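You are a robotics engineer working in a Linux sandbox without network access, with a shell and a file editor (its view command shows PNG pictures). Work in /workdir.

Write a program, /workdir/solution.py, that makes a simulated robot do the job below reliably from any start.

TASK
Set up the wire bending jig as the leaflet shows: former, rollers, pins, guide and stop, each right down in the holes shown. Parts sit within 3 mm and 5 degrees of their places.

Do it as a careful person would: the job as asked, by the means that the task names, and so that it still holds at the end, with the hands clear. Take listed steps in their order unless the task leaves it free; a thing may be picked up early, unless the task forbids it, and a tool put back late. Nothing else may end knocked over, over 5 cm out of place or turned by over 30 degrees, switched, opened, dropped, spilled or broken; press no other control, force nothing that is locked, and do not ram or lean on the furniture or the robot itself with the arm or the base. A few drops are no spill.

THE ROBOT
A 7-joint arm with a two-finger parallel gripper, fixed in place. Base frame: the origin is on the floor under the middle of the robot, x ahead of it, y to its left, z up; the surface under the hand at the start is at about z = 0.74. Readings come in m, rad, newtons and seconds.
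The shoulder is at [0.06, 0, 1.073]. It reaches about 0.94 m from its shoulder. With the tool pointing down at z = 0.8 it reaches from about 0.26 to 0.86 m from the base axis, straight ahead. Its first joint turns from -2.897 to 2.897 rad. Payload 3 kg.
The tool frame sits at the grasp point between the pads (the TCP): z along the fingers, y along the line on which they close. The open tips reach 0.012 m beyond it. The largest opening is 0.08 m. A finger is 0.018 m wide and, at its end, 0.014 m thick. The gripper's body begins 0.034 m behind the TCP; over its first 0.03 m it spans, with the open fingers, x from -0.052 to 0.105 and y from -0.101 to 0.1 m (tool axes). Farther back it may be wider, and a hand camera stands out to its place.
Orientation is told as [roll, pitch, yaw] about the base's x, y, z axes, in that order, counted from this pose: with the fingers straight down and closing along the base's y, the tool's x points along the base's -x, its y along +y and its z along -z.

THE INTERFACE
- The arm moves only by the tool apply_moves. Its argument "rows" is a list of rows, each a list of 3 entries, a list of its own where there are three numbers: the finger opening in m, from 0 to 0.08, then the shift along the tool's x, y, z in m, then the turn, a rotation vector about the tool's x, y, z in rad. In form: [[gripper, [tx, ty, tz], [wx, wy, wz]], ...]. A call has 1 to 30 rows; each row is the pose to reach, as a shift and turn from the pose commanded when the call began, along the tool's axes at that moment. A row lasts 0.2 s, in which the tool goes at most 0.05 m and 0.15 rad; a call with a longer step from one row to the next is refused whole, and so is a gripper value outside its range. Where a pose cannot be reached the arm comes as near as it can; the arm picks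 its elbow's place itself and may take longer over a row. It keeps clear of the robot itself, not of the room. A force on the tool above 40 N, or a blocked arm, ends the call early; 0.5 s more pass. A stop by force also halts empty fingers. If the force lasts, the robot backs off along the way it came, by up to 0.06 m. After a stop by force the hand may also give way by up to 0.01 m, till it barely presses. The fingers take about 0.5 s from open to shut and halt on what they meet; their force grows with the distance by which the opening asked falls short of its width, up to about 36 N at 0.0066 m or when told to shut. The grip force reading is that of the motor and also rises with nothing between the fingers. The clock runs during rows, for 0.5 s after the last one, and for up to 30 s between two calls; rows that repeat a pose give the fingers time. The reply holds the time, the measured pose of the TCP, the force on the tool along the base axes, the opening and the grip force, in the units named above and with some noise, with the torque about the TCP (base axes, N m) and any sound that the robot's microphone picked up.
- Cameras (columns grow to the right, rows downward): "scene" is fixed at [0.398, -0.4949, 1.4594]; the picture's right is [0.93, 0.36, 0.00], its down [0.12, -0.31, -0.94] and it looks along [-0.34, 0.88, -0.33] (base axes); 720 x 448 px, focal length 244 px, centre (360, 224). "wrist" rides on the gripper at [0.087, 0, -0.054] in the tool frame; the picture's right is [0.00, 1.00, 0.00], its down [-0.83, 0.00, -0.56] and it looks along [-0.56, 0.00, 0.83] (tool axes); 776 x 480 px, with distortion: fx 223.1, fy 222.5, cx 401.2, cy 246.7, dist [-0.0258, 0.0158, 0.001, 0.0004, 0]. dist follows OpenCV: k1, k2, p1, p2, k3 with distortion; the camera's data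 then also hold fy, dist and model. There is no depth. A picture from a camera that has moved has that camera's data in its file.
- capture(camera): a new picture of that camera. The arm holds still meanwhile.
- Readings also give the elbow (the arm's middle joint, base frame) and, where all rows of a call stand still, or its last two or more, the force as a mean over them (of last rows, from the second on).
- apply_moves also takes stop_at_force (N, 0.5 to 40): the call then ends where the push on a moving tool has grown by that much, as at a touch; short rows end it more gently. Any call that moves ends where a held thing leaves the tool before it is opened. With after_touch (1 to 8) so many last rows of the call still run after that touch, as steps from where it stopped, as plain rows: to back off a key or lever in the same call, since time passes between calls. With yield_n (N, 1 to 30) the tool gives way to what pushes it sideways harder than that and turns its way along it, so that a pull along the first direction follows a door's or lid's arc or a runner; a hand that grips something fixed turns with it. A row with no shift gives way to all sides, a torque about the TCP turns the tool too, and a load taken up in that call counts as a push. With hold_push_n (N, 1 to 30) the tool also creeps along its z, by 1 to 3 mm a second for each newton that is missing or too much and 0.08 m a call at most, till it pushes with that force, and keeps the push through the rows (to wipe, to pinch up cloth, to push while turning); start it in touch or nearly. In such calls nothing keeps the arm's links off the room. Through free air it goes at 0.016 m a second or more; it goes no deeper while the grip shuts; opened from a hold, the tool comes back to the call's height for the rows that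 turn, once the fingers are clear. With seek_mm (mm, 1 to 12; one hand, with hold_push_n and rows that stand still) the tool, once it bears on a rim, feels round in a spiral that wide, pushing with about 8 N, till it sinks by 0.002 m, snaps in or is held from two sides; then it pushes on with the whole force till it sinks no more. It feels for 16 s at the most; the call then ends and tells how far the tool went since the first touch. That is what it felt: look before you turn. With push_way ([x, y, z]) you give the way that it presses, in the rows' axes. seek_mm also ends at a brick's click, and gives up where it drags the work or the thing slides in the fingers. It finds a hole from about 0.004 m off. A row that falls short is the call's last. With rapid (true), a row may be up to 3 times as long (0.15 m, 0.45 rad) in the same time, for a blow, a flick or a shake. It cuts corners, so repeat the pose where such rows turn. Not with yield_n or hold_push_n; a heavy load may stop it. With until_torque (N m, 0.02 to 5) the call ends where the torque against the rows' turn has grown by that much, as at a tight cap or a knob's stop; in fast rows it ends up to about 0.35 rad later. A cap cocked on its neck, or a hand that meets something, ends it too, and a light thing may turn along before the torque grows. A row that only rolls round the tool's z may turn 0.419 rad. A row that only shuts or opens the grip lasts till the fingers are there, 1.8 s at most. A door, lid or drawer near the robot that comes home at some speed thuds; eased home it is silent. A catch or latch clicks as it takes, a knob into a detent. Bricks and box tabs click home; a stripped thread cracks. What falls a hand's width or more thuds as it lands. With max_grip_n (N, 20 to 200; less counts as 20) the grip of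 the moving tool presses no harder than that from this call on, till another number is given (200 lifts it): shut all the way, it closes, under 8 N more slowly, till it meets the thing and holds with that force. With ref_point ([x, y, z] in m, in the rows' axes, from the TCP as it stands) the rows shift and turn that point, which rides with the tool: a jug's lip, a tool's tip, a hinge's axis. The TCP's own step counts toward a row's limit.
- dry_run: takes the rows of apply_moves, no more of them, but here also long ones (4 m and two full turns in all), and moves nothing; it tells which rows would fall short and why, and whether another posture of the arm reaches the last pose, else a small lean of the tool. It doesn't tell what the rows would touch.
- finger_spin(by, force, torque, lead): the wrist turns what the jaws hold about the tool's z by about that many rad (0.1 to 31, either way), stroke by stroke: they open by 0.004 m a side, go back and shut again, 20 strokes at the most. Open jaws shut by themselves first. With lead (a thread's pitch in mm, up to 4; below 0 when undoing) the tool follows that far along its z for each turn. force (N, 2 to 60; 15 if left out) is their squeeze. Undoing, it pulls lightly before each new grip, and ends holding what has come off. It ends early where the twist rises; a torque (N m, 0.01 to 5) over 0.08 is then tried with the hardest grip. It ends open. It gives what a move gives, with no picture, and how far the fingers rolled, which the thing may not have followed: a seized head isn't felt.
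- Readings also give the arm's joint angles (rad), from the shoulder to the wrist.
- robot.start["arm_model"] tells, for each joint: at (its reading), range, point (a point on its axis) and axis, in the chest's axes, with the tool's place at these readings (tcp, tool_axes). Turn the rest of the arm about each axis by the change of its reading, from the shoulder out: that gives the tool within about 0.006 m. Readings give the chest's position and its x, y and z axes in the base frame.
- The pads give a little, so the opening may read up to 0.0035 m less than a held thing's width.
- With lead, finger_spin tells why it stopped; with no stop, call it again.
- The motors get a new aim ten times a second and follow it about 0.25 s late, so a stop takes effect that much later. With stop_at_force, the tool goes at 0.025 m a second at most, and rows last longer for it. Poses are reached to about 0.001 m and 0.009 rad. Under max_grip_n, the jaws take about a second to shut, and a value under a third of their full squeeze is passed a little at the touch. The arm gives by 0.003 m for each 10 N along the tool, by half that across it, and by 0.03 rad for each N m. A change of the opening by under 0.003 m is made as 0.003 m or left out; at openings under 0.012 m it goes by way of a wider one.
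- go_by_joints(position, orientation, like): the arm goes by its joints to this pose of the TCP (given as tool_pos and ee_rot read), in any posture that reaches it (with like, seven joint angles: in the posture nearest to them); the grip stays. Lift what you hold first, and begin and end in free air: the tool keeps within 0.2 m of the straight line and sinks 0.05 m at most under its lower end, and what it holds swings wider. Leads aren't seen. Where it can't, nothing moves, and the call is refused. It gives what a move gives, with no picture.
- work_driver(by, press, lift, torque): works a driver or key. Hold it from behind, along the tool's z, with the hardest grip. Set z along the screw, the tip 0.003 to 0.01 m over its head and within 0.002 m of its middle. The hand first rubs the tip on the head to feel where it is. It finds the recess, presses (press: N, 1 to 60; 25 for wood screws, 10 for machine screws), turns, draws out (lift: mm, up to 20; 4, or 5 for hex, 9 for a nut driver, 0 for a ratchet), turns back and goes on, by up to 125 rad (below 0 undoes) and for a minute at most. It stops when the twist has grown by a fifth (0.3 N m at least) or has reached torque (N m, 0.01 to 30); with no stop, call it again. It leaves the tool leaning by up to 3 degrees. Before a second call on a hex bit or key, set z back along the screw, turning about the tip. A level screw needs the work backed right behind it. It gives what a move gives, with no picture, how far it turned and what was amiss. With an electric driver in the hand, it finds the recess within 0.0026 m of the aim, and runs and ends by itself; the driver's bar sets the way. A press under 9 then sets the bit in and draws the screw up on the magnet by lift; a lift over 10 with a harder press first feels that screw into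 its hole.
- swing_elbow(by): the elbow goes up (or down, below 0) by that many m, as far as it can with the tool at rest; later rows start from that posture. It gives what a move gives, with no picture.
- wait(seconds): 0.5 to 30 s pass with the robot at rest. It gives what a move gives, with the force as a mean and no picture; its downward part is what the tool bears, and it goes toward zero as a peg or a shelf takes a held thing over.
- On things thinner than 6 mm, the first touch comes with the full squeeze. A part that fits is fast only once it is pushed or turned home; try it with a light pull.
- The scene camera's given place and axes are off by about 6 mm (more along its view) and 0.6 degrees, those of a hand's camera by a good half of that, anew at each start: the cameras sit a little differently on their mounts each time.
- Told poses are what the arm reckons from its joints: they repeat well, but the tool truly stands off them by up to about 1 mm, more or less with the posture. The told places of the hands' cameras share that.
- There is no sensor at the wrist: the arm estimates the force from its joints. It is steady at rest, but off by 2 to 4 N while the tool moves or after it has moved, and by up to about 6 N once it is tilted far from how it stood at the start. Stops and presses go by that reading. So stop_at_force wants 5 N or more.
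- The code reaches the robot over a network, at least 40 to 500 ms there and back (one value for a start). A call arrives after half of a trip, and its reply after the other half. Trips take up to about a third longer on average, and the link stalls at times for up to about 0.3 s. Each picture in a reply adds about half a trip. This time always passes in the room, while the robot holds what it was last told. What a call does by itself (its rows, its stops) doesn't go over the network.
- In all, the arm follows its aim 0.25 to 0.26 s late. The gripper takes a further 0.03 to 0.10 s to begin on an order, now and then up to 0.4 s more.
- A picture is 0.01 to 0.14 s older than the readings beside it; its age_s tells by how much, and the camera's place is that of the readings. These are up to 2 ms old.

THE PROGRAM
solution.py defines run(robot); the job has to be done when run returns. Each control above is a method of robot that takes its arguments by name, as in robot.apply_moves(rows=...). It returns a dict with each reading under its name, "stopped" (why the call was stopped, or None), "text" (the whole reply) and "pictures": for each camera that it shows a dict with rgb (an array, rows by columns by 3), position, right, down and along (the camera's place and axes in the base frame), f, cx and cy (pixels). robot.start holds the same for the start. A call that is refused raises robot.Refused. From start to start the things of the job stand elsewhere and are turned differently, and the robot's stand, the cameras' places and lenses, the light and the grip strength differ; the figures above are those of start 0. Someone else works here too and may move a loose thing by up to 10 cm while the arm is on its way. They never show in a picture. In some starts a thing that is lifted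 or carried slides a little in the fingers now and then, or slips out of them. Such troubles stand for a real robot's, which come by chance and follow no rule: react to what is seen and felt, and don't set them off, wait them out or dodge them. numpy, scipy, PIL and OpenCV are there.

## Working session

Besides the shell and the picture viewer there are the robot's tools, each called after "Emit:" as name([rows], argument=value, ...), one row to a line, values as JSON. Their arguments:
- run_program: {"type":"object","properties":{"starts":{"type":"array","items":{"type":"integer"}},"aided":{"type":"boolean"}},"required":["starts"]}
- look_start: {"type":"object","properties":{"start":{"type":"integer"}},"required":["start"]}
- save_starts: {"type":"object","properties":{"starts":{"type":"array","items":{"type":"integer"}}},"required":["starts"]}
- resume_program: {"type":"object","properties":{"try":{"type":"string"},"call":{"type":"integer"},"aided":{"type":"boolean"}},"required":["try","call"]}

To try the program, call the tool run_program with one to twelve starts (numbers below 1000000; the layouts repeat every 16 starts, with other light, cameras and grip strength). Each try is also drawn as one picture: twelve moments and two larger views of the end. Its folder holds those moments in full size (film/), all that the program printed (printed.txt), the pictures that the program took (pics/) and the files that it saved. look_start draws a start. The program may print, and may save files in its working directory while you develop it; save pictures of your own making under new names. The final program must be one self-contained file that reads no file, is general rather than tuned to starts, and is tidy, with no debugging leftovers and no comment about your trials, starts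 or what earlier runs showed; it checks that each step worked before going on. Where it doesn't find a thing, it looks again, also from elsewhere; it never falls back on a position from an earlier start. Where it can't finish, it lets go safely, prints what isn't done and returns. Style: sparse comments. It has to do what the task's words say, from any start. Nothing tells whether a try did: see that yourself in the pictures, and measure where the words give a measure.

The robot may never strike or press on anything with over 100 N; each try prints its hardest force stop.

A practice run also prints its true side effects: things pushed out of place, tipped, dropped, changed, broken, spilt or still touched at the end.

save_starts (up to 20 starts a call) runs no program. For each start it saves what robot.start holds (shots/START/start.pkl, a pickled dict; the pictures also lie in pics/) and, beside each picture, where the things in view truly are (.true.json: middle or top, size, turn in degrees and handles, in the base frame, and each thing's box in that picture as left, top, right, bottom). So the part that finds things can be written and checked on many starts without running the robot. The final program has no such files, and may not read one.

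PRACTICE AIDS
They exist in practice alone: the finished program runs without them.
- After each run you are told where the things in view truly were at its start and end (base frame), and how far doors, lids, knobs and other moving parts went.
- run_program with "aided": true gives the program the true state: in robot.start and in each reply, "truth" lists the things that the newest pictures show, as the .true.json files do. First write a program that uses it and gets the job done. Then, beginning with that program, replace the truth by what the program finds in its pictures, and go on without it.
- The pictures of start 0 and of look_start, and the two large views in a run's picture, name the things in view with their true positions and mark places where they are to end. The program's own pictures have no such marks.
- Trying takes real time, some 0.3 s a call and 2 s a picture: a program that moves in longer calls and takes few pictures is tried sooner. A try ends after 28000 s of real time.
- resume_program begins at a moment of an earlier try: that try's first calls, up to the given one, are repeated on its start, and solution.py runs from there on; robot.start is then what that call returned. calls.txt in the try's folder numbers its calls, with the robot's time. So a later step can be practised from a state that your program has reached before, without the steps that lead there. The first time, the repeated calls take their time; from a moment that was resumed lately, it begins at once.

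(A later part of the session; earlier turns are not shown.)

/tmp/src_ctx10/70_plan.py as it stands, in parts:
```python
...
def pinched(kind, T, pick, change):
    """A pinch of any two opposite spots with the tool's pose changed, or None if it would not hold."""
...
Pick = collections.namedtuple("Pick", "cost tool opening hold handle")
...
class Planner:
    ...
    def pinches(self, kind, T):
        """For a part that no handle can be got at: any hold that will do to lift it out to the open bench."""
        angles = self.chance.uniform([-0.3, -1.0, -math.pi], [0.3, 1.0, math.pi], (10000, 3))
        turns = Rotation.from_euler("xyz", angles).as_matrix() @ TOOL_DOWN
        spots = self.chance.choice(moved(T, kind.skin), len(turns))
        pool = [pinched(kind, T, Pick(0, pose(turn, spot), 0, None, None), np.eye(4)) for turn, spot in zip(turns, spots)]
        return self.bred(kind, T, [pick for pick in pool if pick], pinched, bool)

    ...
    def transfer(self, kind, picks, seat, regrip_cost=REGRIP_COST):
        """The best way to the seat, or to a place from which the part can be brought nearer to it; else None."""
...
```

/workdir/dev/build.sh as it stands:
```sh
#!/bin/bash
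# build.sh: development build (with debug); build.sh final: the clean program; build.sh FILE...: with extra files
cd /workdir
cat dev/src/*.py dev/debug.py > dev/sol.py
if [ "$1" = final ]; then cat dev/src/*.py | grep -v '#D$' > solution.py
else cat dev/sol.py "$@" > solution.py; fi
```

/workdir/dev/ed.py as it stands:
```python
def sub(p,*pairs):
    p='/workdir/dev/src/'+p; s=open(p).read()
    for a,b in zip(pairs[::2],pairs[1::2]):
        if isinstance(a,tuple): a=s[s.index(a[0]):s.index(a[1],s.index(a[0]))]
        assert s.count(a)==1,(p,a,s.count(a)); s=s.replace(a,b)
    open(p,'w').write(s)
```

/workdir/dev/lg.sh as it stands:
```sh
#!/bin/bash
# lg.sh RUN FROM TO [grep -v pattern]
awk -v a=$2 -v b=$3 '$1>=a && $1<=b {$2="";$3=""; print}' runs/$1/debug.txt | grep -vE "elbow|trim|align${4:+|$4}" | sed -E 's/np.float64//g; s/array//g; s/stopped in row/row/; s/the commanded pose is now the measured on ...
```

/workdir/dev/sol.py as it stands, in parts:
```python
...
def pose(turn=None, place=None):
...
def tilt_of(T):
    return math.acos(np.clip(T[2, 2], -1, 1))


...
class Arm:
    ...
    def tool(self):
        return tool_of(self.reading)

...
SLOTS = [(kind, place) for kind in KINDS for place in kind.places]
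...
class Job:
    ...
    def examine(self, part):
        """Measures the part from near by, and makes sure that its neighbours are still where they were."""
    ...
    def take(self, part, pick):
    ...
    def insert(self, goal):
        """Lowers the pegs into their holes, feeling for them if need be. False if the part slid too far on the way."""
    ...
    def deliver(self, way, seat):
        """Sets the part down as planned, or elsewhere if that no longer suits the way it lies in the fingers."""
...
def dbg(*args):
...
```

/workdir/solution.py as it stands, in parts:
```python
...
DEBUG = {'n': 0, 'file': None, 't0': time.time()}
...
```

```bash
cd /workdir && tail -3 /tmp/t16a.txt | cut -c1-200; cat > dev/lint.py <<'E'
import ast,collections,re
s=open('/workdir/solution.py').read(); t=ast.parse(s)
for i,l in enumerate(s.split('\n'),1):
    if len(l)>120: print('long',i,len(l),l.strip()[:80])
    if re.search(r'dbg|DEBUG|snap\(|#D',l): print('debug',i,l)
    if l!=l.rstrip(): print('ws',i)
used=collections.Counter()
for n in ast.walk(t):
    if isinstance(n,ast.Name) and isinstance(n.ctx,ast.Load): used[n.id]+=1
    if isinstance(n,ast.Attribute) and isinstance(n.ctx,ast.Load): used[n.attr]+=1
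for n in ast.walk(t):
    if isinstance(n,(ast.FunctionDef,ast.ClassDef)) and not used[n.name] and not n.name.startswith('__'): print('unused def',n.name)
    if isinstance(n,ast.Attribute) and isinstance(n.ctx,ast.Store) and not used[n.attr]: print('unused attr',n.attr)
    if isinstance(n,(ast.Import,ast.ImportFrom)):
        for a in n.names:
            if not used[(a.asname or a.name).split('.')[0]]: print('unused import',a.name)
    if isinstance(n,ast.FunctionDef):
        loads={m.id for m in ast.walk(n) if isinstance(m,ast.Name) and isinstance(m.ctx,ast.Load)}
        for m in ast.walk(n):
            if isinstance(m,ast.Name) and isinstance(m.ctx,ast.Store) and m.id not in loads and m.id!='_': print('unused local',n.name,m.id)
        for a in n.args.args:
            if a.arg not in loads and a.arg not in('self','_'): print('unused arg',n.name,a.arg)
for n in t.body:
    if isinstance(n,ast.Assign):
        for m in ast.walk(n.targets[0]):
            if isinstance(m,ast.Name) and not used[m.id]: print('unused const',m.id)
print(len(s.split('\n')),'lines')
E
bash dev/build.sh final && python dev/lint.py; cat dev/src/45_fit.py
```

```text
   roller t111 c5.26 w31+12  1(-91,cam-0.0) r8.6 ask0 -> bench[0.47 0.26] t90 20(+30,cam+0.3) 3.7s | t90 c5.04 w16+12 20(-150,cam-0.3) r6.3 ask0 -> hole[-25. -50.] 70(-135,cam+0.9) 3.7s | t0 c0.12 w16
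== 22
== 23
long 1524 122 pool = [pinched(kind, T, Pick(0, pose(turn, spot), 0, None, None), np.eye(4)) fo
unused def run
2049 lines


# ---------------------------------------------------------------- fitting a part to pictures

def outlines(kind, T, view):
    """Each piece's outline in the picture as (piece, points, pixels), the farthest piece first."""
    eye = moved(inverse(T), view.frame[:3, 3])[2]
    out = []
    for piece in sorted(kind.pieces, key=lambda piece: -max(piece.bottom - eye, eye - piece.top, 0)):
        points = moved(T, piece.corners)
        uv = view.project(points)
        hull = cv2.convexHull(uv.astype(np.float32), returnPoints=False)[:, 0]
        out.append((piece, points[hull], uv[hull]))
    return out


def depth_inside(polygon, uv):
    normals = unit((np.roll(polygon, -1, 0) - polygon)[:, ::-1] * [1, -1])
    return ((normals * polygon).sum(1) - uv @ normals.T).min(-1)


def unhidden(view, points, blockers):
    seen = view.shows(points)
    eye = view.frame[:3, 3]
    for box in blockers:
        seen &= ~box.cuts(eye, points + 1.5 * MM * unit(eye - points), -0.3 * MM)
    return seen


def contour(kind, T, view, blockers, spacing=2.0):
    """Points on the edge of the part's coloured area, their pixels and outward normals."""
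    shapes = outlines(kind, T, view)
    found = []
    for k, (piece, points, uv) in enumerate(shapes):
        if piece.colour == "steel" or len(uv) < 3:
            continue
        edges = np.roll(uv, -1, 0) - uv
        lengths = np.linalg.norm(edges, axis=1) + 1e-9
        ends = np.cumsum(lengths)
        at = np.arange(spacing / 2, ends[-1], spacing)
        side = np.searchsorted(ends, at)
        share = (1 - (ends[side] - at) / lengths[side])[:, None]
        spots = points[side] + share * (np.roll(points, -1, 0) - points)[side]
        pixels = view.project(spots)
        normals = unit(edges[side, ::-1] * [1, -1])
        own = piece.colour == kind.colour
        keep = np.ones(len(spots), bool)
        for j, (other, _, polygon) in enumerate(shapes):
            if j == k or len(polygon) < 3:
                continue
            if own and (other.colour == kind.colour or j > k):
                keep &= depth_inside(polygon, pixels + 3 * normals) < -0.5
                keep &= depth_inside(polygon, pixels) < -0.5
            elif not own and other.colour == kind.colour:
                keep &= (depth_inside(polygon, pixels + 3 * normals) > 1) & (j < k)
        found.append((spots[keep], pixels[keep], normals[keep] * (1 if own else -1)))
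    if not found:
        return np.zeros((0, 3)), np.zeros((0, 2)), np.zeros((0, 2))
    spots, pixels, normals = (np.vstack(column) for column in zip(*found))
    keep = unhidden(view, spots, blockers)
    return spots[keep], pixels[keep], normals[keep]


def find_edges(kind, view, pixels, normals, reach):
    """How far along each normal the colour's edge truly lies (pixels), and how clear it is."""
    steps = np.arange(-2 * (reach + 4), 2 * (reach + 4) + 1) / 2
    lines = pixels[:, None] + normals[:, None] * steps[:, None]
    known = view.lookup(view.free, lines) > 0
    level = sample(view.colour(kind.colour), lines) / 255.0
    fall = -ndimage.correlate1d(level, np.sign(np.arange(-6, 7)) / 6, axis=1, mode="nearest")
    fall *= ndimage.minimum_filter1d(known, 9, axis=1) & (np.abs(steps) <= reach)
    best = (fall * (1 - 0.3 * (steps / reach) ** 2)).argmax(1)
    clear = ramp(fall[np.arange(len(best)), best], 0.25, 0.6)
    if reach > 3:
        return steps[best], clear
    slope = ndimage.gaussian_filter1d(sample(view.image, lines), 1.2, axis=1, order=1, mode="nearest")
    slope = np.linalg.norm(slope, axis=-1)
    at = steps[best]
    for width in (1.5, 1.2):
        weight = slope ** 3 * np.exp(-0.5 * ((steps - at[:, None]) / width) ** 2) + 1e-9
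        at = (weight * steps).sum(1) / weight.sum(1)
    return at, clear * ramp(np.abs(at - steps[best]), 2.5, 1.5)


def refine(kind, T, views, blockers, reaches=(8, 5, 3, 3), prior=None):
    """Moves the part until its outline lies on the pictures' edges.

    prior is (pose, weights): a pose to stay near and a 6 x 6 matrix that weighs its shift and turn.
    Gives the pose and the share of the outline that found its edge."""
    agree = 0.0
    for reach in reaches:
        centre = moved(T, kind.middle)
        rows, misses, weights = [], [], []
        for view in views:
            spots, pixels, normals = contour(kind, T, view, blockers)
            if len(spots):
                miss, clear = find_edges(kind, view, pixels, normals, reach)
                nudged = view.project(spots[:, None] + np.eye(3) * 1e-4) - pixels[:, None]
                pull = (nudged * normals[:, None]).sum(-1) / 1e-4
                rows.append(np.hstack([pull, np.cross(spots - centre, pull)]))
                misses.append(miss)
                weights.append(clear)
        if not rows:
            return T, 0.0
        rows, misses, weights = np.vstack(rows), np.concatenate(misses), np.concatenate(weights)
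        stiff, pulled = np.diag([1e5] * 3 + [30.0] * 3), np.zeros(6)
        if prior is not None:
            near = kind.nearest_alike(prior[0], T)
            gap = np.concatenate([moved(near, kind.middle) - centre, rotvec(near[:3, :3] @ T[:3, :3].T)])
            stiff, pulled = stiff + prior[1], prior[1] @ gap
        step = np.zeros(6)
        for scale in (reach, reach / 2, max(0.4, reach / 6), max(0.4, reach / 6)):
            trust = weights / (1 + ((misses - rows @ step) / scale) ** 2)
            step = np.linalg.solve((rows.T * trust) @ rows + stiff, (rows.T * trust) @ misses + pulled)
        turn = rot(step[3:])
        T = pose(turn @ T[:3, :3], centre + step[:3] + turn @ (T[:3, 3] - centre))
        agree = np.mean((weights > 0.3) & (np.abs(misses - rows @ step) < 1.0))
    return T, agree


def overlap(kind, T, view, blockers):
    """Pixel counts: foreseen in the part's colour, of those truly so, and of that colour just outside."""
    shapes = outlines(kind, T, view)
    corners = np.vstack([uv for _, _, uv in shapes])
    low = np.maximum(corners.min(0) - 8, 0).astype(int)
    high = np.minimum(corners.max(0) + 9, view.rgb.shape[1::-1]).astype(int)
    if (high - low < 3).any():
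        return np.zeros(3)
    window = np.s_[low[1]:high[1], low[0]:high[0]]
    own = np.zeros(high[::-1] - low[::-1], np.uint8)
    for piece, _, uv in shapes:
        cv2.fillConvexPoly(own, np.rint((uv - low) * 16).astype(np.int32), int(piece.colour == kind.colour), shift=4)
    known = view.free[window] > 0
    for other in KINDS:
        if other is not kind and {other, kind} != {FORMER, STOP}:
            known &= cv2.dilate(view.colour(other.colour)[window], disc(1)) < 160
    if blockers:
        points = moved(T, kind.skin)
        hidden = np.zeros_like(own)
        for u, v in view.project(points[~unhidden(view, points, blockers)]) - low:
            cv2.circle(hidden, (int(u), int(v)), 3, 1, -1)
    colour = view.colour(kind.colour)[window] / 255.0
    if blockers:
        known &= (hidden == 0) | (colour > 0.5)
    inside = known & (cv2.erode(own, disc(1)) > 0)
    outside = known & (cv2.dilate(own, disc(6)) > 0) & (cv2.dilate(own, disc(1)) == 0)
    return np.array([inside.sum(), colour[inside].sum(), colour[outside].sum()])


def match(kind, T, views, blockers):
    """How well the part's foreseen area and the area of its colour agree, from 0 to 1."""
    foreseen, found, spilt = np.sum([overlap(kind, T, view, blockers) for view in views], 0)
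    return found / (foreseen + spilt + 20)


def peg_evidence(kind, T, views, blockers):
    """Above 0 where something stands out at the pegs' places, below 0 where nothing does."""
    total = 0.0
    for view in views:
        bodies = [(piece, uv) for piece, _, uv in outlines(kind, T, view) if piece.colour != "steel" and len(uv) > 2]
        eye = view.frame[:3, 3]
        behind = moved(inverse(T), eye)[2] > 0
        for peg in kind.pegs:
            axis = moved(T, peg - np.outer([3, 5, 7, 9], UP) * MM)
            across = unit(np.cross(T[:3, 2], axis - eye))
            points = axis[:, None] + across[:, None] * np.array([-7, -6, -3, -1.5, 0, 1.5, 3, 6, 7])[:, None] * MM
            uv = view.project(points)
            seen = unhidden(view, points, blockers).all(1)
            for _, polygon in bodies if behind else []:
                seen &= (depth_inside(polygon, uv) < -1).all(1)
            colour = np.log(sample(view.image, uv) + 10)
            flanks = np.stack([colour[:, :2].mean(1), colour[:, -2:].mean(1)], 1)
            change = colour[:, 2:-2, None] - flanks[:, None]
            shading = change.mean(-1, keepdims=True)
            contrast = (np.abs(shading[..., 0]) + 4 * np.abs(change - shading).max(-1)).min(-1).mean(-1)
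            total += (np.minimum(contrast, 0.7) - 0.3)[seen].sum()
    return total / (4 * len(kind.pegs) * len(views))


def trial_turns(kind):
    if kind.symmetry == "round":
        heights = np.linspace(1, -1, 300)
        return np.array([rot_z(2.39996 * k) @ rot_y(math.acos(z)) for k, z in enumerate(heights)])
    flat = [rot_z(math.radians(yaw)) @ rot_x(roll) for yaw in range(0, 360, 10) for roll in (0, math.pi / 2)]
    return np.concatenate([Rotation.random(5000, random_state=0).as_matrix(), flat])


def first_guesses(kind, centre, views, count):
    """Poses whose extent in sixteen directions of each picture fits the coloured patch at that place."""
    angles = np.arange(16) * math.pi / 8
    ways = np.column_stack([np.cos(angles), np.sin(angles)])
    pulls, extents = [], []
    for view in views:
        pixel = view.project(centre)
        slope = (view.project(centre + np.eye(3) * MM) - pixel) / MM
        size = np.linalg.norm(slope, 2)
        rows, columns = np.nonzero((view.colour(kind.colour) > 128) & (view.free > 0))
        spots = np.column_stack([columns, rows])
        spots = spots[np.linalg.norm(spots - pixel, axis=1) < size * (kind.radius + 10 * MM)]
        if len(spots) < 12:
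            continue
        patch = np.zeros(np.ptp(spots, axis=0) + 1, np.uint8)
        index = tuple((spots - spots.min(0)).T)
        patch[index] = 1
        groups = cv2.connectedComponents(cv2.dilate(patch, disc(2)))[1][index]
        closeness = np.exp(-(np.linalg.norm(spots - pixel, axis=1) / (0.6 * size * kind.radius)) ** 2)
        spots = spots[groups == np.bincount(groups, closeness).argmax()]
        reach = (spots - pixel) @ ways.T
        whole = view.lookup(view.free, spots[reach.argmax(0)] + 3 * ways) > 0
        pulls.append((ways @ slope.T)[whole] / size)
        extents.append((reach.max(0) + 0.5)[whole] / size)
    if not pulls:
        return []
    pulls, extents = np.vstack(pulls), np.concatenate(extents)
    turns = trial_turns(kind)
    corners = (kind.painted - kind.middle).astype(np.float32)
    gaps = np.vstack([extents - ((pulls @ some).astype(np.float32) @ corners.T).max(-1)
                      for some in np.array_split(turns, 20)])
    shifts = gaps @ pulls @ np.linalg.inv(pulls.T @ pulls + 0.02 * np.eye(3))
    cost = np.abs(gaps - shifts @ pulls.T).mean(1)
    guesses = []
    for k in np.argsort(cost)[:400]:
        T = pose(turns[k], centre + shifts[k] - turns[k] @ kind.middle)
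        if all(apart(kind.nearest_alike(T, other), other)[1] > 0.5 for other in guesses):
            guesses.append(T)
            if len(guesses) == count:
                break
    return guesses


def upended(kind, T):
    return T @ pose(None, kind.middle) @ pose(rot_x(math.pi)) @ pose(None, -kind.middle)


def trust(kind, T, axes, pivot, shifts, turns, sags=()):
    """A prior for refine: at T, give or take shifts along the axes (mm), turns about the pivot, and sags."""
    lever = np.eye(6)
    lever[:3, 3:] = np.cross(moved(T, kind.middle) - pivot, np.eye(3))
    spread = lever @ np.kron(np.eye(2), axes) @ np.diag([*np.array(shifts) * MM, *turns])
    doubt = spread @ spread.T
    for sag in sags:
        doubt[:3, :3] += np.outer(sag, sag)
    return T, np.linalg.inv(doubt)


def levelled(kind, T):
    """The pose set flat, if the part nearly rests on one of its faces."""
    up, centre = T[2, :3], moved(T, kind.middle)
    faces = [unit(up * [1, 1, 0]), UP, -UP] if kind.symmetry == "round" else [*np.eye(3), *-np.eye(3)]
    face = max(faces, key=lambda face: face @ up)
    if face @ up < math.cos(math.radians(7)):
        return None
    return pose(turn_onto(T[:3, :3] @ face, UP), centre) @ pose(None, -centre) @ T


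def locate(kind, centre, views, blockers, scene, hints=(), count=8):
    """The part's likeliest pose near that place, and how well the pictures and the floor bear it out."""
    def rate(T, agree):
        points = moved(T, kind.skin)
        solid = points[(kind.skin[:, 2] >= 0) | (tilt_of(T) > 0.5)]
        sunk = max(scene.level - points[:, 2].min(), *(box.depth(solid).max() for box in scene.blocks)) - 2.5 * MM
        afloat = (points[:, 2] - scene.floor(points)).min() - 3 * MM
        buried = max([box.holds(points, -2 * MM).mean() for box in scene.leaflets] + [0])
        fit = match(kind, T, views, blockers) - 25 * max(sunk, afloat, 0) - 2 * buried - 0.8 * max(0.45 - agree, 0)
        return fit + 0.15 * peg_evidence(kind, T, views, blockers), fit, T

    rough = [refine(kind, T, views, blockers, (8, 5, 4))[0]
             for T in list(hints) + first_guesses(kind, centre, views, count)]
    rough += [upended(kind, T) for T in rough if kind is not ROLLER]
    ranked = sorted((rate(T, 1) for T in rough), key=lambda entry: -entry[0])
    fine = [rate(*refine(kind, T, views, blockers, (4, 3, 3, 3))) for _, _, T in ranked[:3]]
    if not fine:
        return None, 0.0
    _, fit, T = max(fine, key=lambda entry: entry[0])
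    flat = levelled(kind, T)
    if flat is not None:
        prior = trust(kind, flat, np.eye(3), moved(flat, kind.middle), (3, 3, 3), (1e-4, 1e-4, 0.1))
        T = refine(kind, flat, views, blockers, (4, 3, 3), prior)[0]
    return T, fit
```

```bash
cd /workdir && python - <<'E'
import sys
sys.path.insert(0,'dev')
from ed import sub
sub('70_plan.py',
'''        pool = [pinched(kind, T, Pick(0, pose(turn, spot), 0, None, None), np.eye(4)) for turn, spot in zip(turns, spots)]
''','''        pool = [pinched(kind, T, Pick(0, tool, 0, None, None), np.eye(4)) for tool in map(pose, turns, spots)]
''')
E
cat > dev/x5.py <<'E'


DEBUG['limit'] = 3500
_advance = Job.advance
PINCHED = set()


def advance(self, slot, tries):
    if slot not in PINCHED:
        PINCHED.add(slot)
        kind, seat = SLOTS[slot][0], self.seat(slot)
        part = min([p for p in self.loose if p.kind is kind], key=lambda part: np.linalg.norm(part.centre - seat[:3, 3]))
        self.examine(part)
        planner = self.planner(part)
        picks = planner.pinches(kind, part.T)
        way = planner.transfer(kind, picks[len(picks) // 2:], None)
        dbg('FORCED', kind.name, part.centre, 'tilt %.0f' % np.degrees(tilt_of(part.T)), len(picks), way and (way.pick.handle.width, way.pick.tool[:3, 2], np.degrees(tilt_of(way.goal))))
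        if way:
            self.take(part, way.pick)
            self.deliver(way, None)
            return
    return _advance(self, slot, tries)


Job.advance = advance
E
bash dev/build.sh final && python dev/lint.py && bash dev/build.sh dev/x5.py
```

```text
unused def run
2049 lines
```

Emit:
run_program(starts=[76,77])

```text
start 76: the program ran to its end; ended at 886 s after 462 calls; force stops 0; side effects: none; picture: runs/031_start76/film.png
truly, at the start (base frame, m): bow former middle [0.712, 0.372, 0.764], turned 55.0 degrees; brass roller middle [0.693, 0.192, 0.76], turned -38.0 degrees; brass roller middle [0.628, 0.195, 0.763], turned -127.0 degrees; bending pin middle [0.469, 0.207, 0.764], turned 33.0 degrees; bending pin middle [0.434, 0.091, 0.764], turned -46.0 degrees; wire guide middle [0.61, 0.255, 0.765], turned -90.0 degrees; stop block middle [0.561, 0.198, 0.765], turned -35.0 degrees; feeder cone middle [0.545, -0.385, 0.757], turned -90.0 degrees; mesh tube middle [0.655, -0.385, 0.795], turned -90.0 degrees
truly, at the end (base frame, m): bow former middle [0.625, -0.121, 0.77], turned -89.0 degrees; brass roller middle [0.675, -0.163, 0.77], turned -172.0 degrees; brass roller middle [0.575, -0.163, 0.77], turned -19.0 degrees; bending pin middle [0.6, -0.213, 0.77], turned -62.0 degrees; bending pin middle [0.65, -0.213, 0.77], turned -70.0 degrees; wire guide middle [0.662, -0.263, 0.767], turned -180.0 degrees; stop block middle [0.588, -0.288, 0.767], turned 0.0 degrees; feeder cone middle [0.545, -0.385, 0.757], turned -90.0 degrees; mesh tube middle [0.655, -0.385, 0.795], turned -90.0 degrees
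The jig is set up.

start 77: the program ran to its end; ended at 1109 s after 479 calls; force stops 0; side effects: none; picture: runs/031_start77/film.png
truly, at the start (base frame, m): bow former middle [0.735, 0.36, 0.768], turned -90.0 degrees; brass roller middle [0.732, 0.162, 0.764], turned -143.0 degrees; brass roller middle [0.601, 0.075, 0.764], turned 145.0 degrees; bending pin middle [0.437, 0.165, 0.764], turned 3.0 degrees; bending pin middle [0.488, 0.189, 0.764], turned -46.0 degrees; wire guide middle [0.649, 0.293, 0.757], turned 0.0 degrees; stop block middle [0.421, 0.373, 0.761], turned -126.0 degrees; wing nut middle [0.445, 0.701, 0.937], turned -90.0 degrees; scrap tray middle [0.56, 0.555, 0.752], turned -90.0 degrees; door rail middle [0.445, 0.79, 0.916], turned -90.0 degrees
truly, at the end (base frame, m): bow former middle [0.675, -0.021, 0.77], turned -90.0 degrees; brass roller middle [0.725, -0.063, 0.77], turned -170.0 degrees; brass roller middle [0.625, -0.063, 0.77], turned 176.0 degrees; bending pin middle [0.65, -0.113, 0.77], turned -20.0 degrees; bending pin middle [0.7, -0.113, 0.77], turned -97.0 degrees; wire guide middle [0.713, -0.163, 0.767], turned 179.0 degrees; stop block middle [0.637, -0.188, 0.767], turned 0.0 degrees; feeder cone middle [0.595, -0.285, 0.757], turned -90.0 degrees; mesh tube middle [0.705, -0.285, 0.795], turned -90.0 degrees
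Looking again: stopped in row 9: the held thing left the tool; the commanded pose is 
The jig is set up.
```

```bash
cd /workdir && for r in 76 77; do W=190 dev/lg.sh 031_start$r 0 3000 "sight|lag|sits|last look|examine|insert|survey|force on the tool|holes|plate"; done
```

```text
15.6 found [622.382 -183.666 760.5 ] [[626.0, -192.0], [622.0, -191.0], [620.0, -187.0], [622.0, -184.0]]
71.6 FORCED former [0.711 0.372 0.761] tilt 0 40 ((66.0), ([-0.021, -0.026, -0.999]), (0.0))
89.9 closed None width 66.1/66.0 32.7 [0.1, 0.4, -0.4] [0.137 -0.111 0.028]
92.5 hand score 2.31 fit 0.89 [0.004 0.206 -0.048] [-0.001 0.001 0.028] width 66.1
114.4 laid [0.353 -0.023 1.252] [0.7, 0.2, -2.3]
131.4 PLAN former picks cost 0.05 (0, 24, 12.6, 'round', 21.6, 0) z [-0. 0. -1.] goal [0.625 -0.125 0.76 ] tilt 0 True z [0. 0. -1.]
148.1 closed None width 21.2/21.6 32.9 [0.6, -0.8, 0.5] [-0.025 0.258 0.232]
150.7 hand score 2.38 fit 0.96 [-0.021 0.32 0.273] [0.001 0.001 -0.018] width 21.2
156.4 hand score 2.51 fit 0.97 [-0.035 0.268 -0.024] [0.001 0.001 0.006] width 21.2
183.2 FORCED roller [0.693 0.188 0.766] tilt 40 40 ((30.0), ([-0.011, 0.03 , -0.999]), (0.0))
198.9 closed None width 29.9/30.0 32.9 [1.2, -0.7, -1.3] [0.068 0.565 -0.345]
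201.5 hand score 2.28 fit 0.97 [-0.024 0.105 -0.113] [0. 0.001 -0. ] width 29.9
216.1 laid [0.126 -0.943 0.512] [-3.4, -0.8, -0.8]
240.0 PLAN roller picks cost 0.14 (0, 25, 14.4, 'round', 15.7, 0.1) z [-0.086 0.011 -0.996] goal [0.675 -0.163 0.76 ] tilt 0 True z [-0.075 0.044 -0.996]
258.2 closed None width 15.4/15.7 33.0 [0.1, -1.2, -0.9] [-0.77 0.216 -0.003]
260.7 hand score 2.86 fit 0.95 [0.045 0.117 -0.553] [-0. 0.001 0. ] width 15.4
271.9 hand score 2.87 fit 0.96 [0.035 0.076 -0.11 ] [-0. 0. 0.] width 15.4
298.8 FORCED roller [0.628 0.199 0.769] tilt 28 40 ((16.0), ([0.002, -0.243, -0.97 ]), (0.0))
314.9 closed None width 15.4/16.0 32.7 [1.2, -1.2, -0.6] [0.362 0.226 0.554]
317.5 hand score 2.56 fit 0.95 [0.123 0.138 -0.533] [0.001 0. -0. ] width 15.4
327.8 laid [-0.687 0.866 0.618] [-2.1, 0.0, -0.7]
349.8 PLAN roller picks cost 0.16 (0, 25, 14.4, 'round', 15.7, 0.1) z [-0.086 0.016 -0.996] goal [0.575 -0.163 0.76 ] tilt 0 True z [-0.084 -0.022 -0.996]
365.0 closed None width 15.4/15.7 32.2 [-0.9, 0.0, -1.2] [0.202 0.164 0.034]
367.6 hand score 2.88 fit 0.96 [0.022 0.119 -0.374] [-0.001 -0. -0. ] width 15.4
373.9 hand score 2.74 fit 0.96 [0.002 0.09 0.006] [-0.001 -0. -0. ] width 15.4
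406.9 FORCED pin [0.433 0.091 0.771] tilt 0 40 ((14.0), ([-0.118, -0.002, -0.993]), (0.0))
424.9 closed None width 14.2/14.0 33.1 [0.4, 0.2, -0.7] [-0.422 -0.492 0.008]
427.5 hand score 2.83 fit 0.94 [0.097 0.037 -0.914] [-0. -0. -0.] width 14.2
440.2 laid [-0.316 -0.16 1.153] [-1.3, -0.3, 0.7]
464.0 PLAN pin picks cost 0.12 (0, 17, 0, 'round', 14.6, 0) z [-0.079 0.037 -0.996] goal [0.65 -0.213 0.76 ] tilt 0 True z [-0.084 0.023 -0.996]
481.1 closed None width 14.2/14.6 33.1 [0.4, 0.6, -1.0] [-0.488 0.576 0.176]
483.7 hand score 2.75 fit 0.97 [0.062 0.045 -0.641] [0. 0. 0.] width 14.2
489.5 hand score 2.73 fit 0.96 [-0. 0.057 0.053] [-0. 0. 0.] width 14.2
520.5 FORCED pin [0.469 0.207 0.771] tilt 0 40 ((14.0), ([-0.001, -0.02 , -1. ]), (0.0))
535.5 closed None width 14.2/14.0 33.0 [0.2, -0.8, -0.3] [0.188 0.422 -0.303]
538.1 hand score 2.72 fit 0.97 [0.014 0.048 -0.606] [0. -0. 0.] width 14.2
553.1 laid [0.566 -0.356 0.754] [-0.4, -1.1, -0.5]
582.0 PLAN pin picks cost 0.07 (0, 17, 0, 'round', 14.6, 0) z [-0. -0. -1.] goal [0.6 -0.213 0.76 ] tilt 0 True z [0. 0. -1.]
598.0 closed None width 14.2/14.6 33.2 [-0.1, -0.4, 0.4] [-0.743 0.739 0.215]
600.6 hand score 2.71 fit 0.96 [0.013 0.047 -0.543] [-0. 0. 0.] width 14.2
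606.2 hand score 2.70 fit 0.96 [0.015 0.047 -0.004] [-0. 0. 0.] width 14.2
623.2 off ((0.0031326682711401823), (0.009703953596969822)) None
637.8 FORCED guide [0.609 0.255 0.773] tilt 0 40 ((48.0), ([-0.022, -0.009, -1. ]), (0.0))
657.8 closed None width 47.8/48.0 32.9 [-0.3, -1.0, 1.8] [-0.504 -0.124 0.203]
660.4 hand score 2.66 fit 0.93 [-0.059 0.13 0.466] [0. -0. 0.001] width 47.8
676.5 laid [-1.169 0.176 1.802] [-0.2, -0.4, -1.3]
698.9 PLAN guide picks cost 0.14 (0, 18, 0, 'x', 43.4, 0.05) z [-0. 0. -1.] goal [0.662 -0.263 0.76 ] tilt 0 True z [0. 0. -1.]
713.1 closed None width 43.8/43.4 32.6 [0.7, -0.7, 0.2] [0.272 0.655 0.22 ]
715.7 hand score 2.67 fit 0.95 [-0.023 0.144 -0.368] [-0. -0. 0.] width 43.8
723.0 hand score 2.76 fit 0.96 [-0.015 0.091 0.029] [-0. -0. 0.] width 43.8
751.3 FORCED stop [0.561 0.198 0.772] tilt 0 40 ((44.0), ([-0.031, -0.041, -0.999]), (0.0))
769.5 closed None width 44.4/44.0 33.4 [-0.3, -0.4, -0.1] [0.741 0.531 0.135]
772.0 hand score 2.89 fit 0.98 [-0.013 0.036 -0.413] [-0. -0. -0.] width 44.4
783.9 laid [-0.497 1.017 1.524] [0.3, 0.6, -1.5]
809.2 PLAN stop picks cost 0.30 (0, 18, 0, 'x', 43.4, 0.05) z [-0.075 0.044 -0.996] goal [0.587 -0.288 0.76 ] tilt 0 True z [-0. -0.087 -0.996]
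821.6 closed None width 43.8/43.4 33.2 [-1.2, 0.5, 0.5] [0.093 -0.581 -0.199]
824.2 hand score 2.72 fit 0.92 [-0.004 0.034 0.088] [0. 0. -0.] width 43.8
838.0 hand score 1.98 fit 0.76 [-0.01 0.038 -0.055] [0. 0. -0.] width 43.8
26.5 found [676.149 -87.541 760.5 ] [[673.0, -89.0], [675.0, -87.0], [676.0, -88.0], [676.0, -88.0]]
98.4 FORCED former [0.735 0.359 0.765] tilt 0 40 ((52.0), ([0.019, 0.002, -1. ]), (8.537736462515939e-07))
118.8 closed None width 52.8/52.0 26.7 [-0.3, 0.3, -0.1] [-0.419 0.125 -0.146]
121.8 hand score 2.01 fit 0.80 [-0.005 0.092 0.069] [-0. -0. -0.007] width 52.8
142.6 laid [0.887 -1.187 1.218] [0.2, -0.5, -0.8]
173.8 PLAN former picks cost 0.01 (0, 24, 12.6, 'round', 21.6, 0) z [0. -0. -1.] goal [0.676 -0.026 0.76 ] tilt 0 True z [0. 0. -1.]
192.3 closed None width 21.3/21.6 25.6 [2.3, -0.6, 0.7] [-0.102 -0.833 -0.211]
195.2 hand score 2.68 fit 0.98 [-0.027 0.142 0.091] [-0. 0.001 -0.012] width 21.3
205.2 hand score 2.64 fit 0.97 [-0.016 0.063 0.102] [-0. 0. 0.009] width 21.3
238.2 FORCED roller [0.601 0.075 0.771] tilt 0 40 ((30.0), ([-0.029, 0.033, -0.999]), (0.0))
262.2 closed None width 30.0/30.0 26.5 [2.0, 1.2, 1.8] [-0.201 0.296 0.178]
265.2 hand score 1.22 fit 0.69 [-0.313 -0.009 7.501] [0. -0. 0.] width 15.6
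273.4 laid [0.301 0.625 35.409] [2.3, -0.7, 0.5]
276.7 laid [0.501 0.025 15.009] [1.3, -0.1, 1.7]
278.5 laid [0.301 0.125 14.909] [1.2, -2.1, 0.3]
304.7 PLAN roller picks cost 0.11 (0, 25, 14.4, 'round', 15.7, 0.1) z [0. -0. -1.] goal [0.726 -0.064 0.76 ] tilt 0 True z [0. 0. -1.]
323.5 closed None width 15.6/15.7 25.8 [-0.3, -1.2, 1.7] [0.295 0.099 -0.202]
326.5 hand score 2.89 fit 0.97 [0.027 0.031 -0.436] [-0. -0. 0.] width 15.6
333.7 hand score 2.75 fit 0.95 [-0.026 -0.002 -0.01 ] [-0. 0. 0.] width 15.6
370.8 FORCED roller [0.484 -0.099 0.77 ] tilt 0 40 ((30.0), ([-0.046, -0.018, -0.999]), (0.0))
389.6 closed None width 30.0/30.0 26.1 [1.4, 1.4, 1.3] [-0.016 0.002 -0.025]
392.6 hand score 2.58 fit 0.94 [0.051 -0.092 -1.353] [-0.001 -0.001 0. ] width 30.0
401.4 laid [-0.084 -0.268 0.314] [0.6, 0.7, 2.9]
436.1 PLAN roller picks cost 0.15 (0, 25, 14.4, 'round', 15.7, 0.1) z [-0.082 0.029 -0.996] goal [0.626 -0.063 0.76 ] tilt 0 True z [-0.084 -0.022 -0.996]
458.1 closed None width 15.6/15.7 25.5 [0.5, 0.6, 2.2] [-0.365 -0.021 -0.503]
461.1 hand score 2.95 fit 0.98 [0.055 -0.01 -0.269] [0. -0. -0.] width 15.6
468.9 hand score 2.83 fit 0.96 [0.026 0. 0.011] [0. -0. 0.] width 15.6
503.7 FORCED pin [0.489 0.189 0.771] tilt 0 40 ((14.0), ([-0.026, -0.023, -0.999]), (0.0))
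526.1 closed None width 14.4/14.0 25.6 [1.2, 1.8, 3.5] [-0.496 0.572 -0.276]
529.0 hand score 2.26 fit 0.94 [0.012 0.055 -0.684] [0. 0. -0.] width 14.4
535.6 off ((0.01666542783574019), (0.05926243147692759)) row 9: the held thing left th
535.6 RETRY row 9: the held thing left the tool; 
594.3 PLAN pin picks cost 0.11 (0, 17, 0, 'round', 14.6, 0) z [-0.085 0.018 -0.996] goal [0.7 -0.114 0.76 ] tilt 0 True z [-0.084 0.023 -0.996]
611.5 closed None width 14.4/14.6 25.7 [1.5, -0.2, 1.8] [-0.242 0.379 -0.169]
614.5 hand score 2.78 fit 0.96 [0.076 -0.002 -1.166] [-0. -0. -0.] width 14.4
624.0 hand score 2.86 fit 0.96 [-0.02 0.006 0.02 ] [0. -0. 0.] width 14.4
638.8 off ((0.011965784554303178), (0.012066734908875222)) row 5: it sank and bears agai
638.8 SEEK [0.361 0.875 0.185] [-1.6, -2.2, 0.3] row 5: it sank and bears again, or is held from two sides; 
670.8 FORCED pin [0.438 0.164 0.771] tilt 0 40 ((14.0), ([-0.09 , -0.021, -0.996]), (0.0))
693.4 closed None width 14.4/14.0 26.1 [0.5, 0.5, 1.4] [-0.849 -0.236 0.078]
696.3 hand score 2.33 fit 0.90 [0.036 -0.036 -0.51 ] [-0. 0. -0.] width 14.4
704.7 laid [1.267 0.295 0.911] [2.2, -0.2, 3.8]
736.5 PLAN pin picks cost 0.07 (0, 17, 0, 'round', 14.6, 0) z [-0. 0. -1.] goal [0.65 -0.113 0.76 ] tilt 0 True z [0. 0. -1.]
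756.7 closed None width 14.4/14.6 25.5 [0.5, 0.2, 2.1] [-0.046 0.002 0.015]
759.7 hand score 2.88 fit 0.95 [-0.01 0.005 -0.623] [0. -0. -0.] width 14.4
774.6 hand score 2.85 fit 0.95 [0.007 0.007 0.065] [-0. 0. -0.] width 14.4
813.2 FORCED guide [0.65 0.287 0.763] tilt 45 40 ((44.0), ([0.007, 0.057, -0.998]), (0.0))
840.2 closed None width 44.1/44.0 26.1 [1.5, -0.7, 2.0] [-0.288 0.539 -0.817]
843.2 hand score 2.56 fit 0.89 [0.024 0.077 0.357] [0. 0.001 0.001] width 44.1
852.5 laid [1.635 0.209 1.477] [2.2, -1.3, 1.7]
880.1 PLAN guide picks cost 0.14 (0, 18, 0, 'x', 43.4, 0.05) z [0. -0. -1.] goal [0.712 -0.164 0.76 ] tilt 0 True z [0. 0. -1.]
899.9 closed None width 44.1/43.4 25.9 [1.3, -0.1, 0.5] [-0.323 0.053 0.705]
902.8 hand score 2.72 fit 0.94 [-0.083 0.021 -0.509] [-0. 0. 0.] width 44.1
918.0 hand score 2.76 fit 0.94 [-0.069 0. 0.066] [-0. -0. 0.] width 44.1
958.4 FORCED stop [0.421 0.372 0.768] tilt 0 40 ((44.0), ([-0.003, 0.003, -1. ]), (0.0))
976.3 closed None width 44.1/44.0 25.9 [1.7, -1.1, 2.7] [0.072 -0.342 -0.33 ]
979.4 hand score 2.71 fit 0.94 [-0.087 -0.02 -0.731] [0. 0. 0.] width 44.1
991.3 laid [0.184 0.004 1.578] [1.3, -0.4, 1.4]
1017.0 PLAN stop picks cost 0.22 (0, 18, 0, 'x', 43.4, 0.05) z [0. -0. -1.] goal [0.637 -0.188 0.76 ] tilt 0 True z [0. 0. -1.]
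1033.4 closed None width 44.1/43.4 25.8 [0.4, 0.4, 3.0] [0.274 0.084 -0.942]
1036.4 hand score 2.75 fit 0.94 [-0.093 0.001 -0.306] [-0. 0. 0.] width 44.1
1053.5 hand score 1.97 fit 0.73 [-0.01 -0. -0.352] [-0. -0. -0.] width 44.1
```

```bash
cd /workdir && bash dev/build.sh final && python dev/lint.py && cp solution.py /tmp/final_032.py && rm -rf /tmp/src_032 && cp -r dev/src /tmp/src_032 && df -h . | tail -1
```

```text
unused def run
2049 lines
/dev/vda        252G   16G   66G  19% /
```

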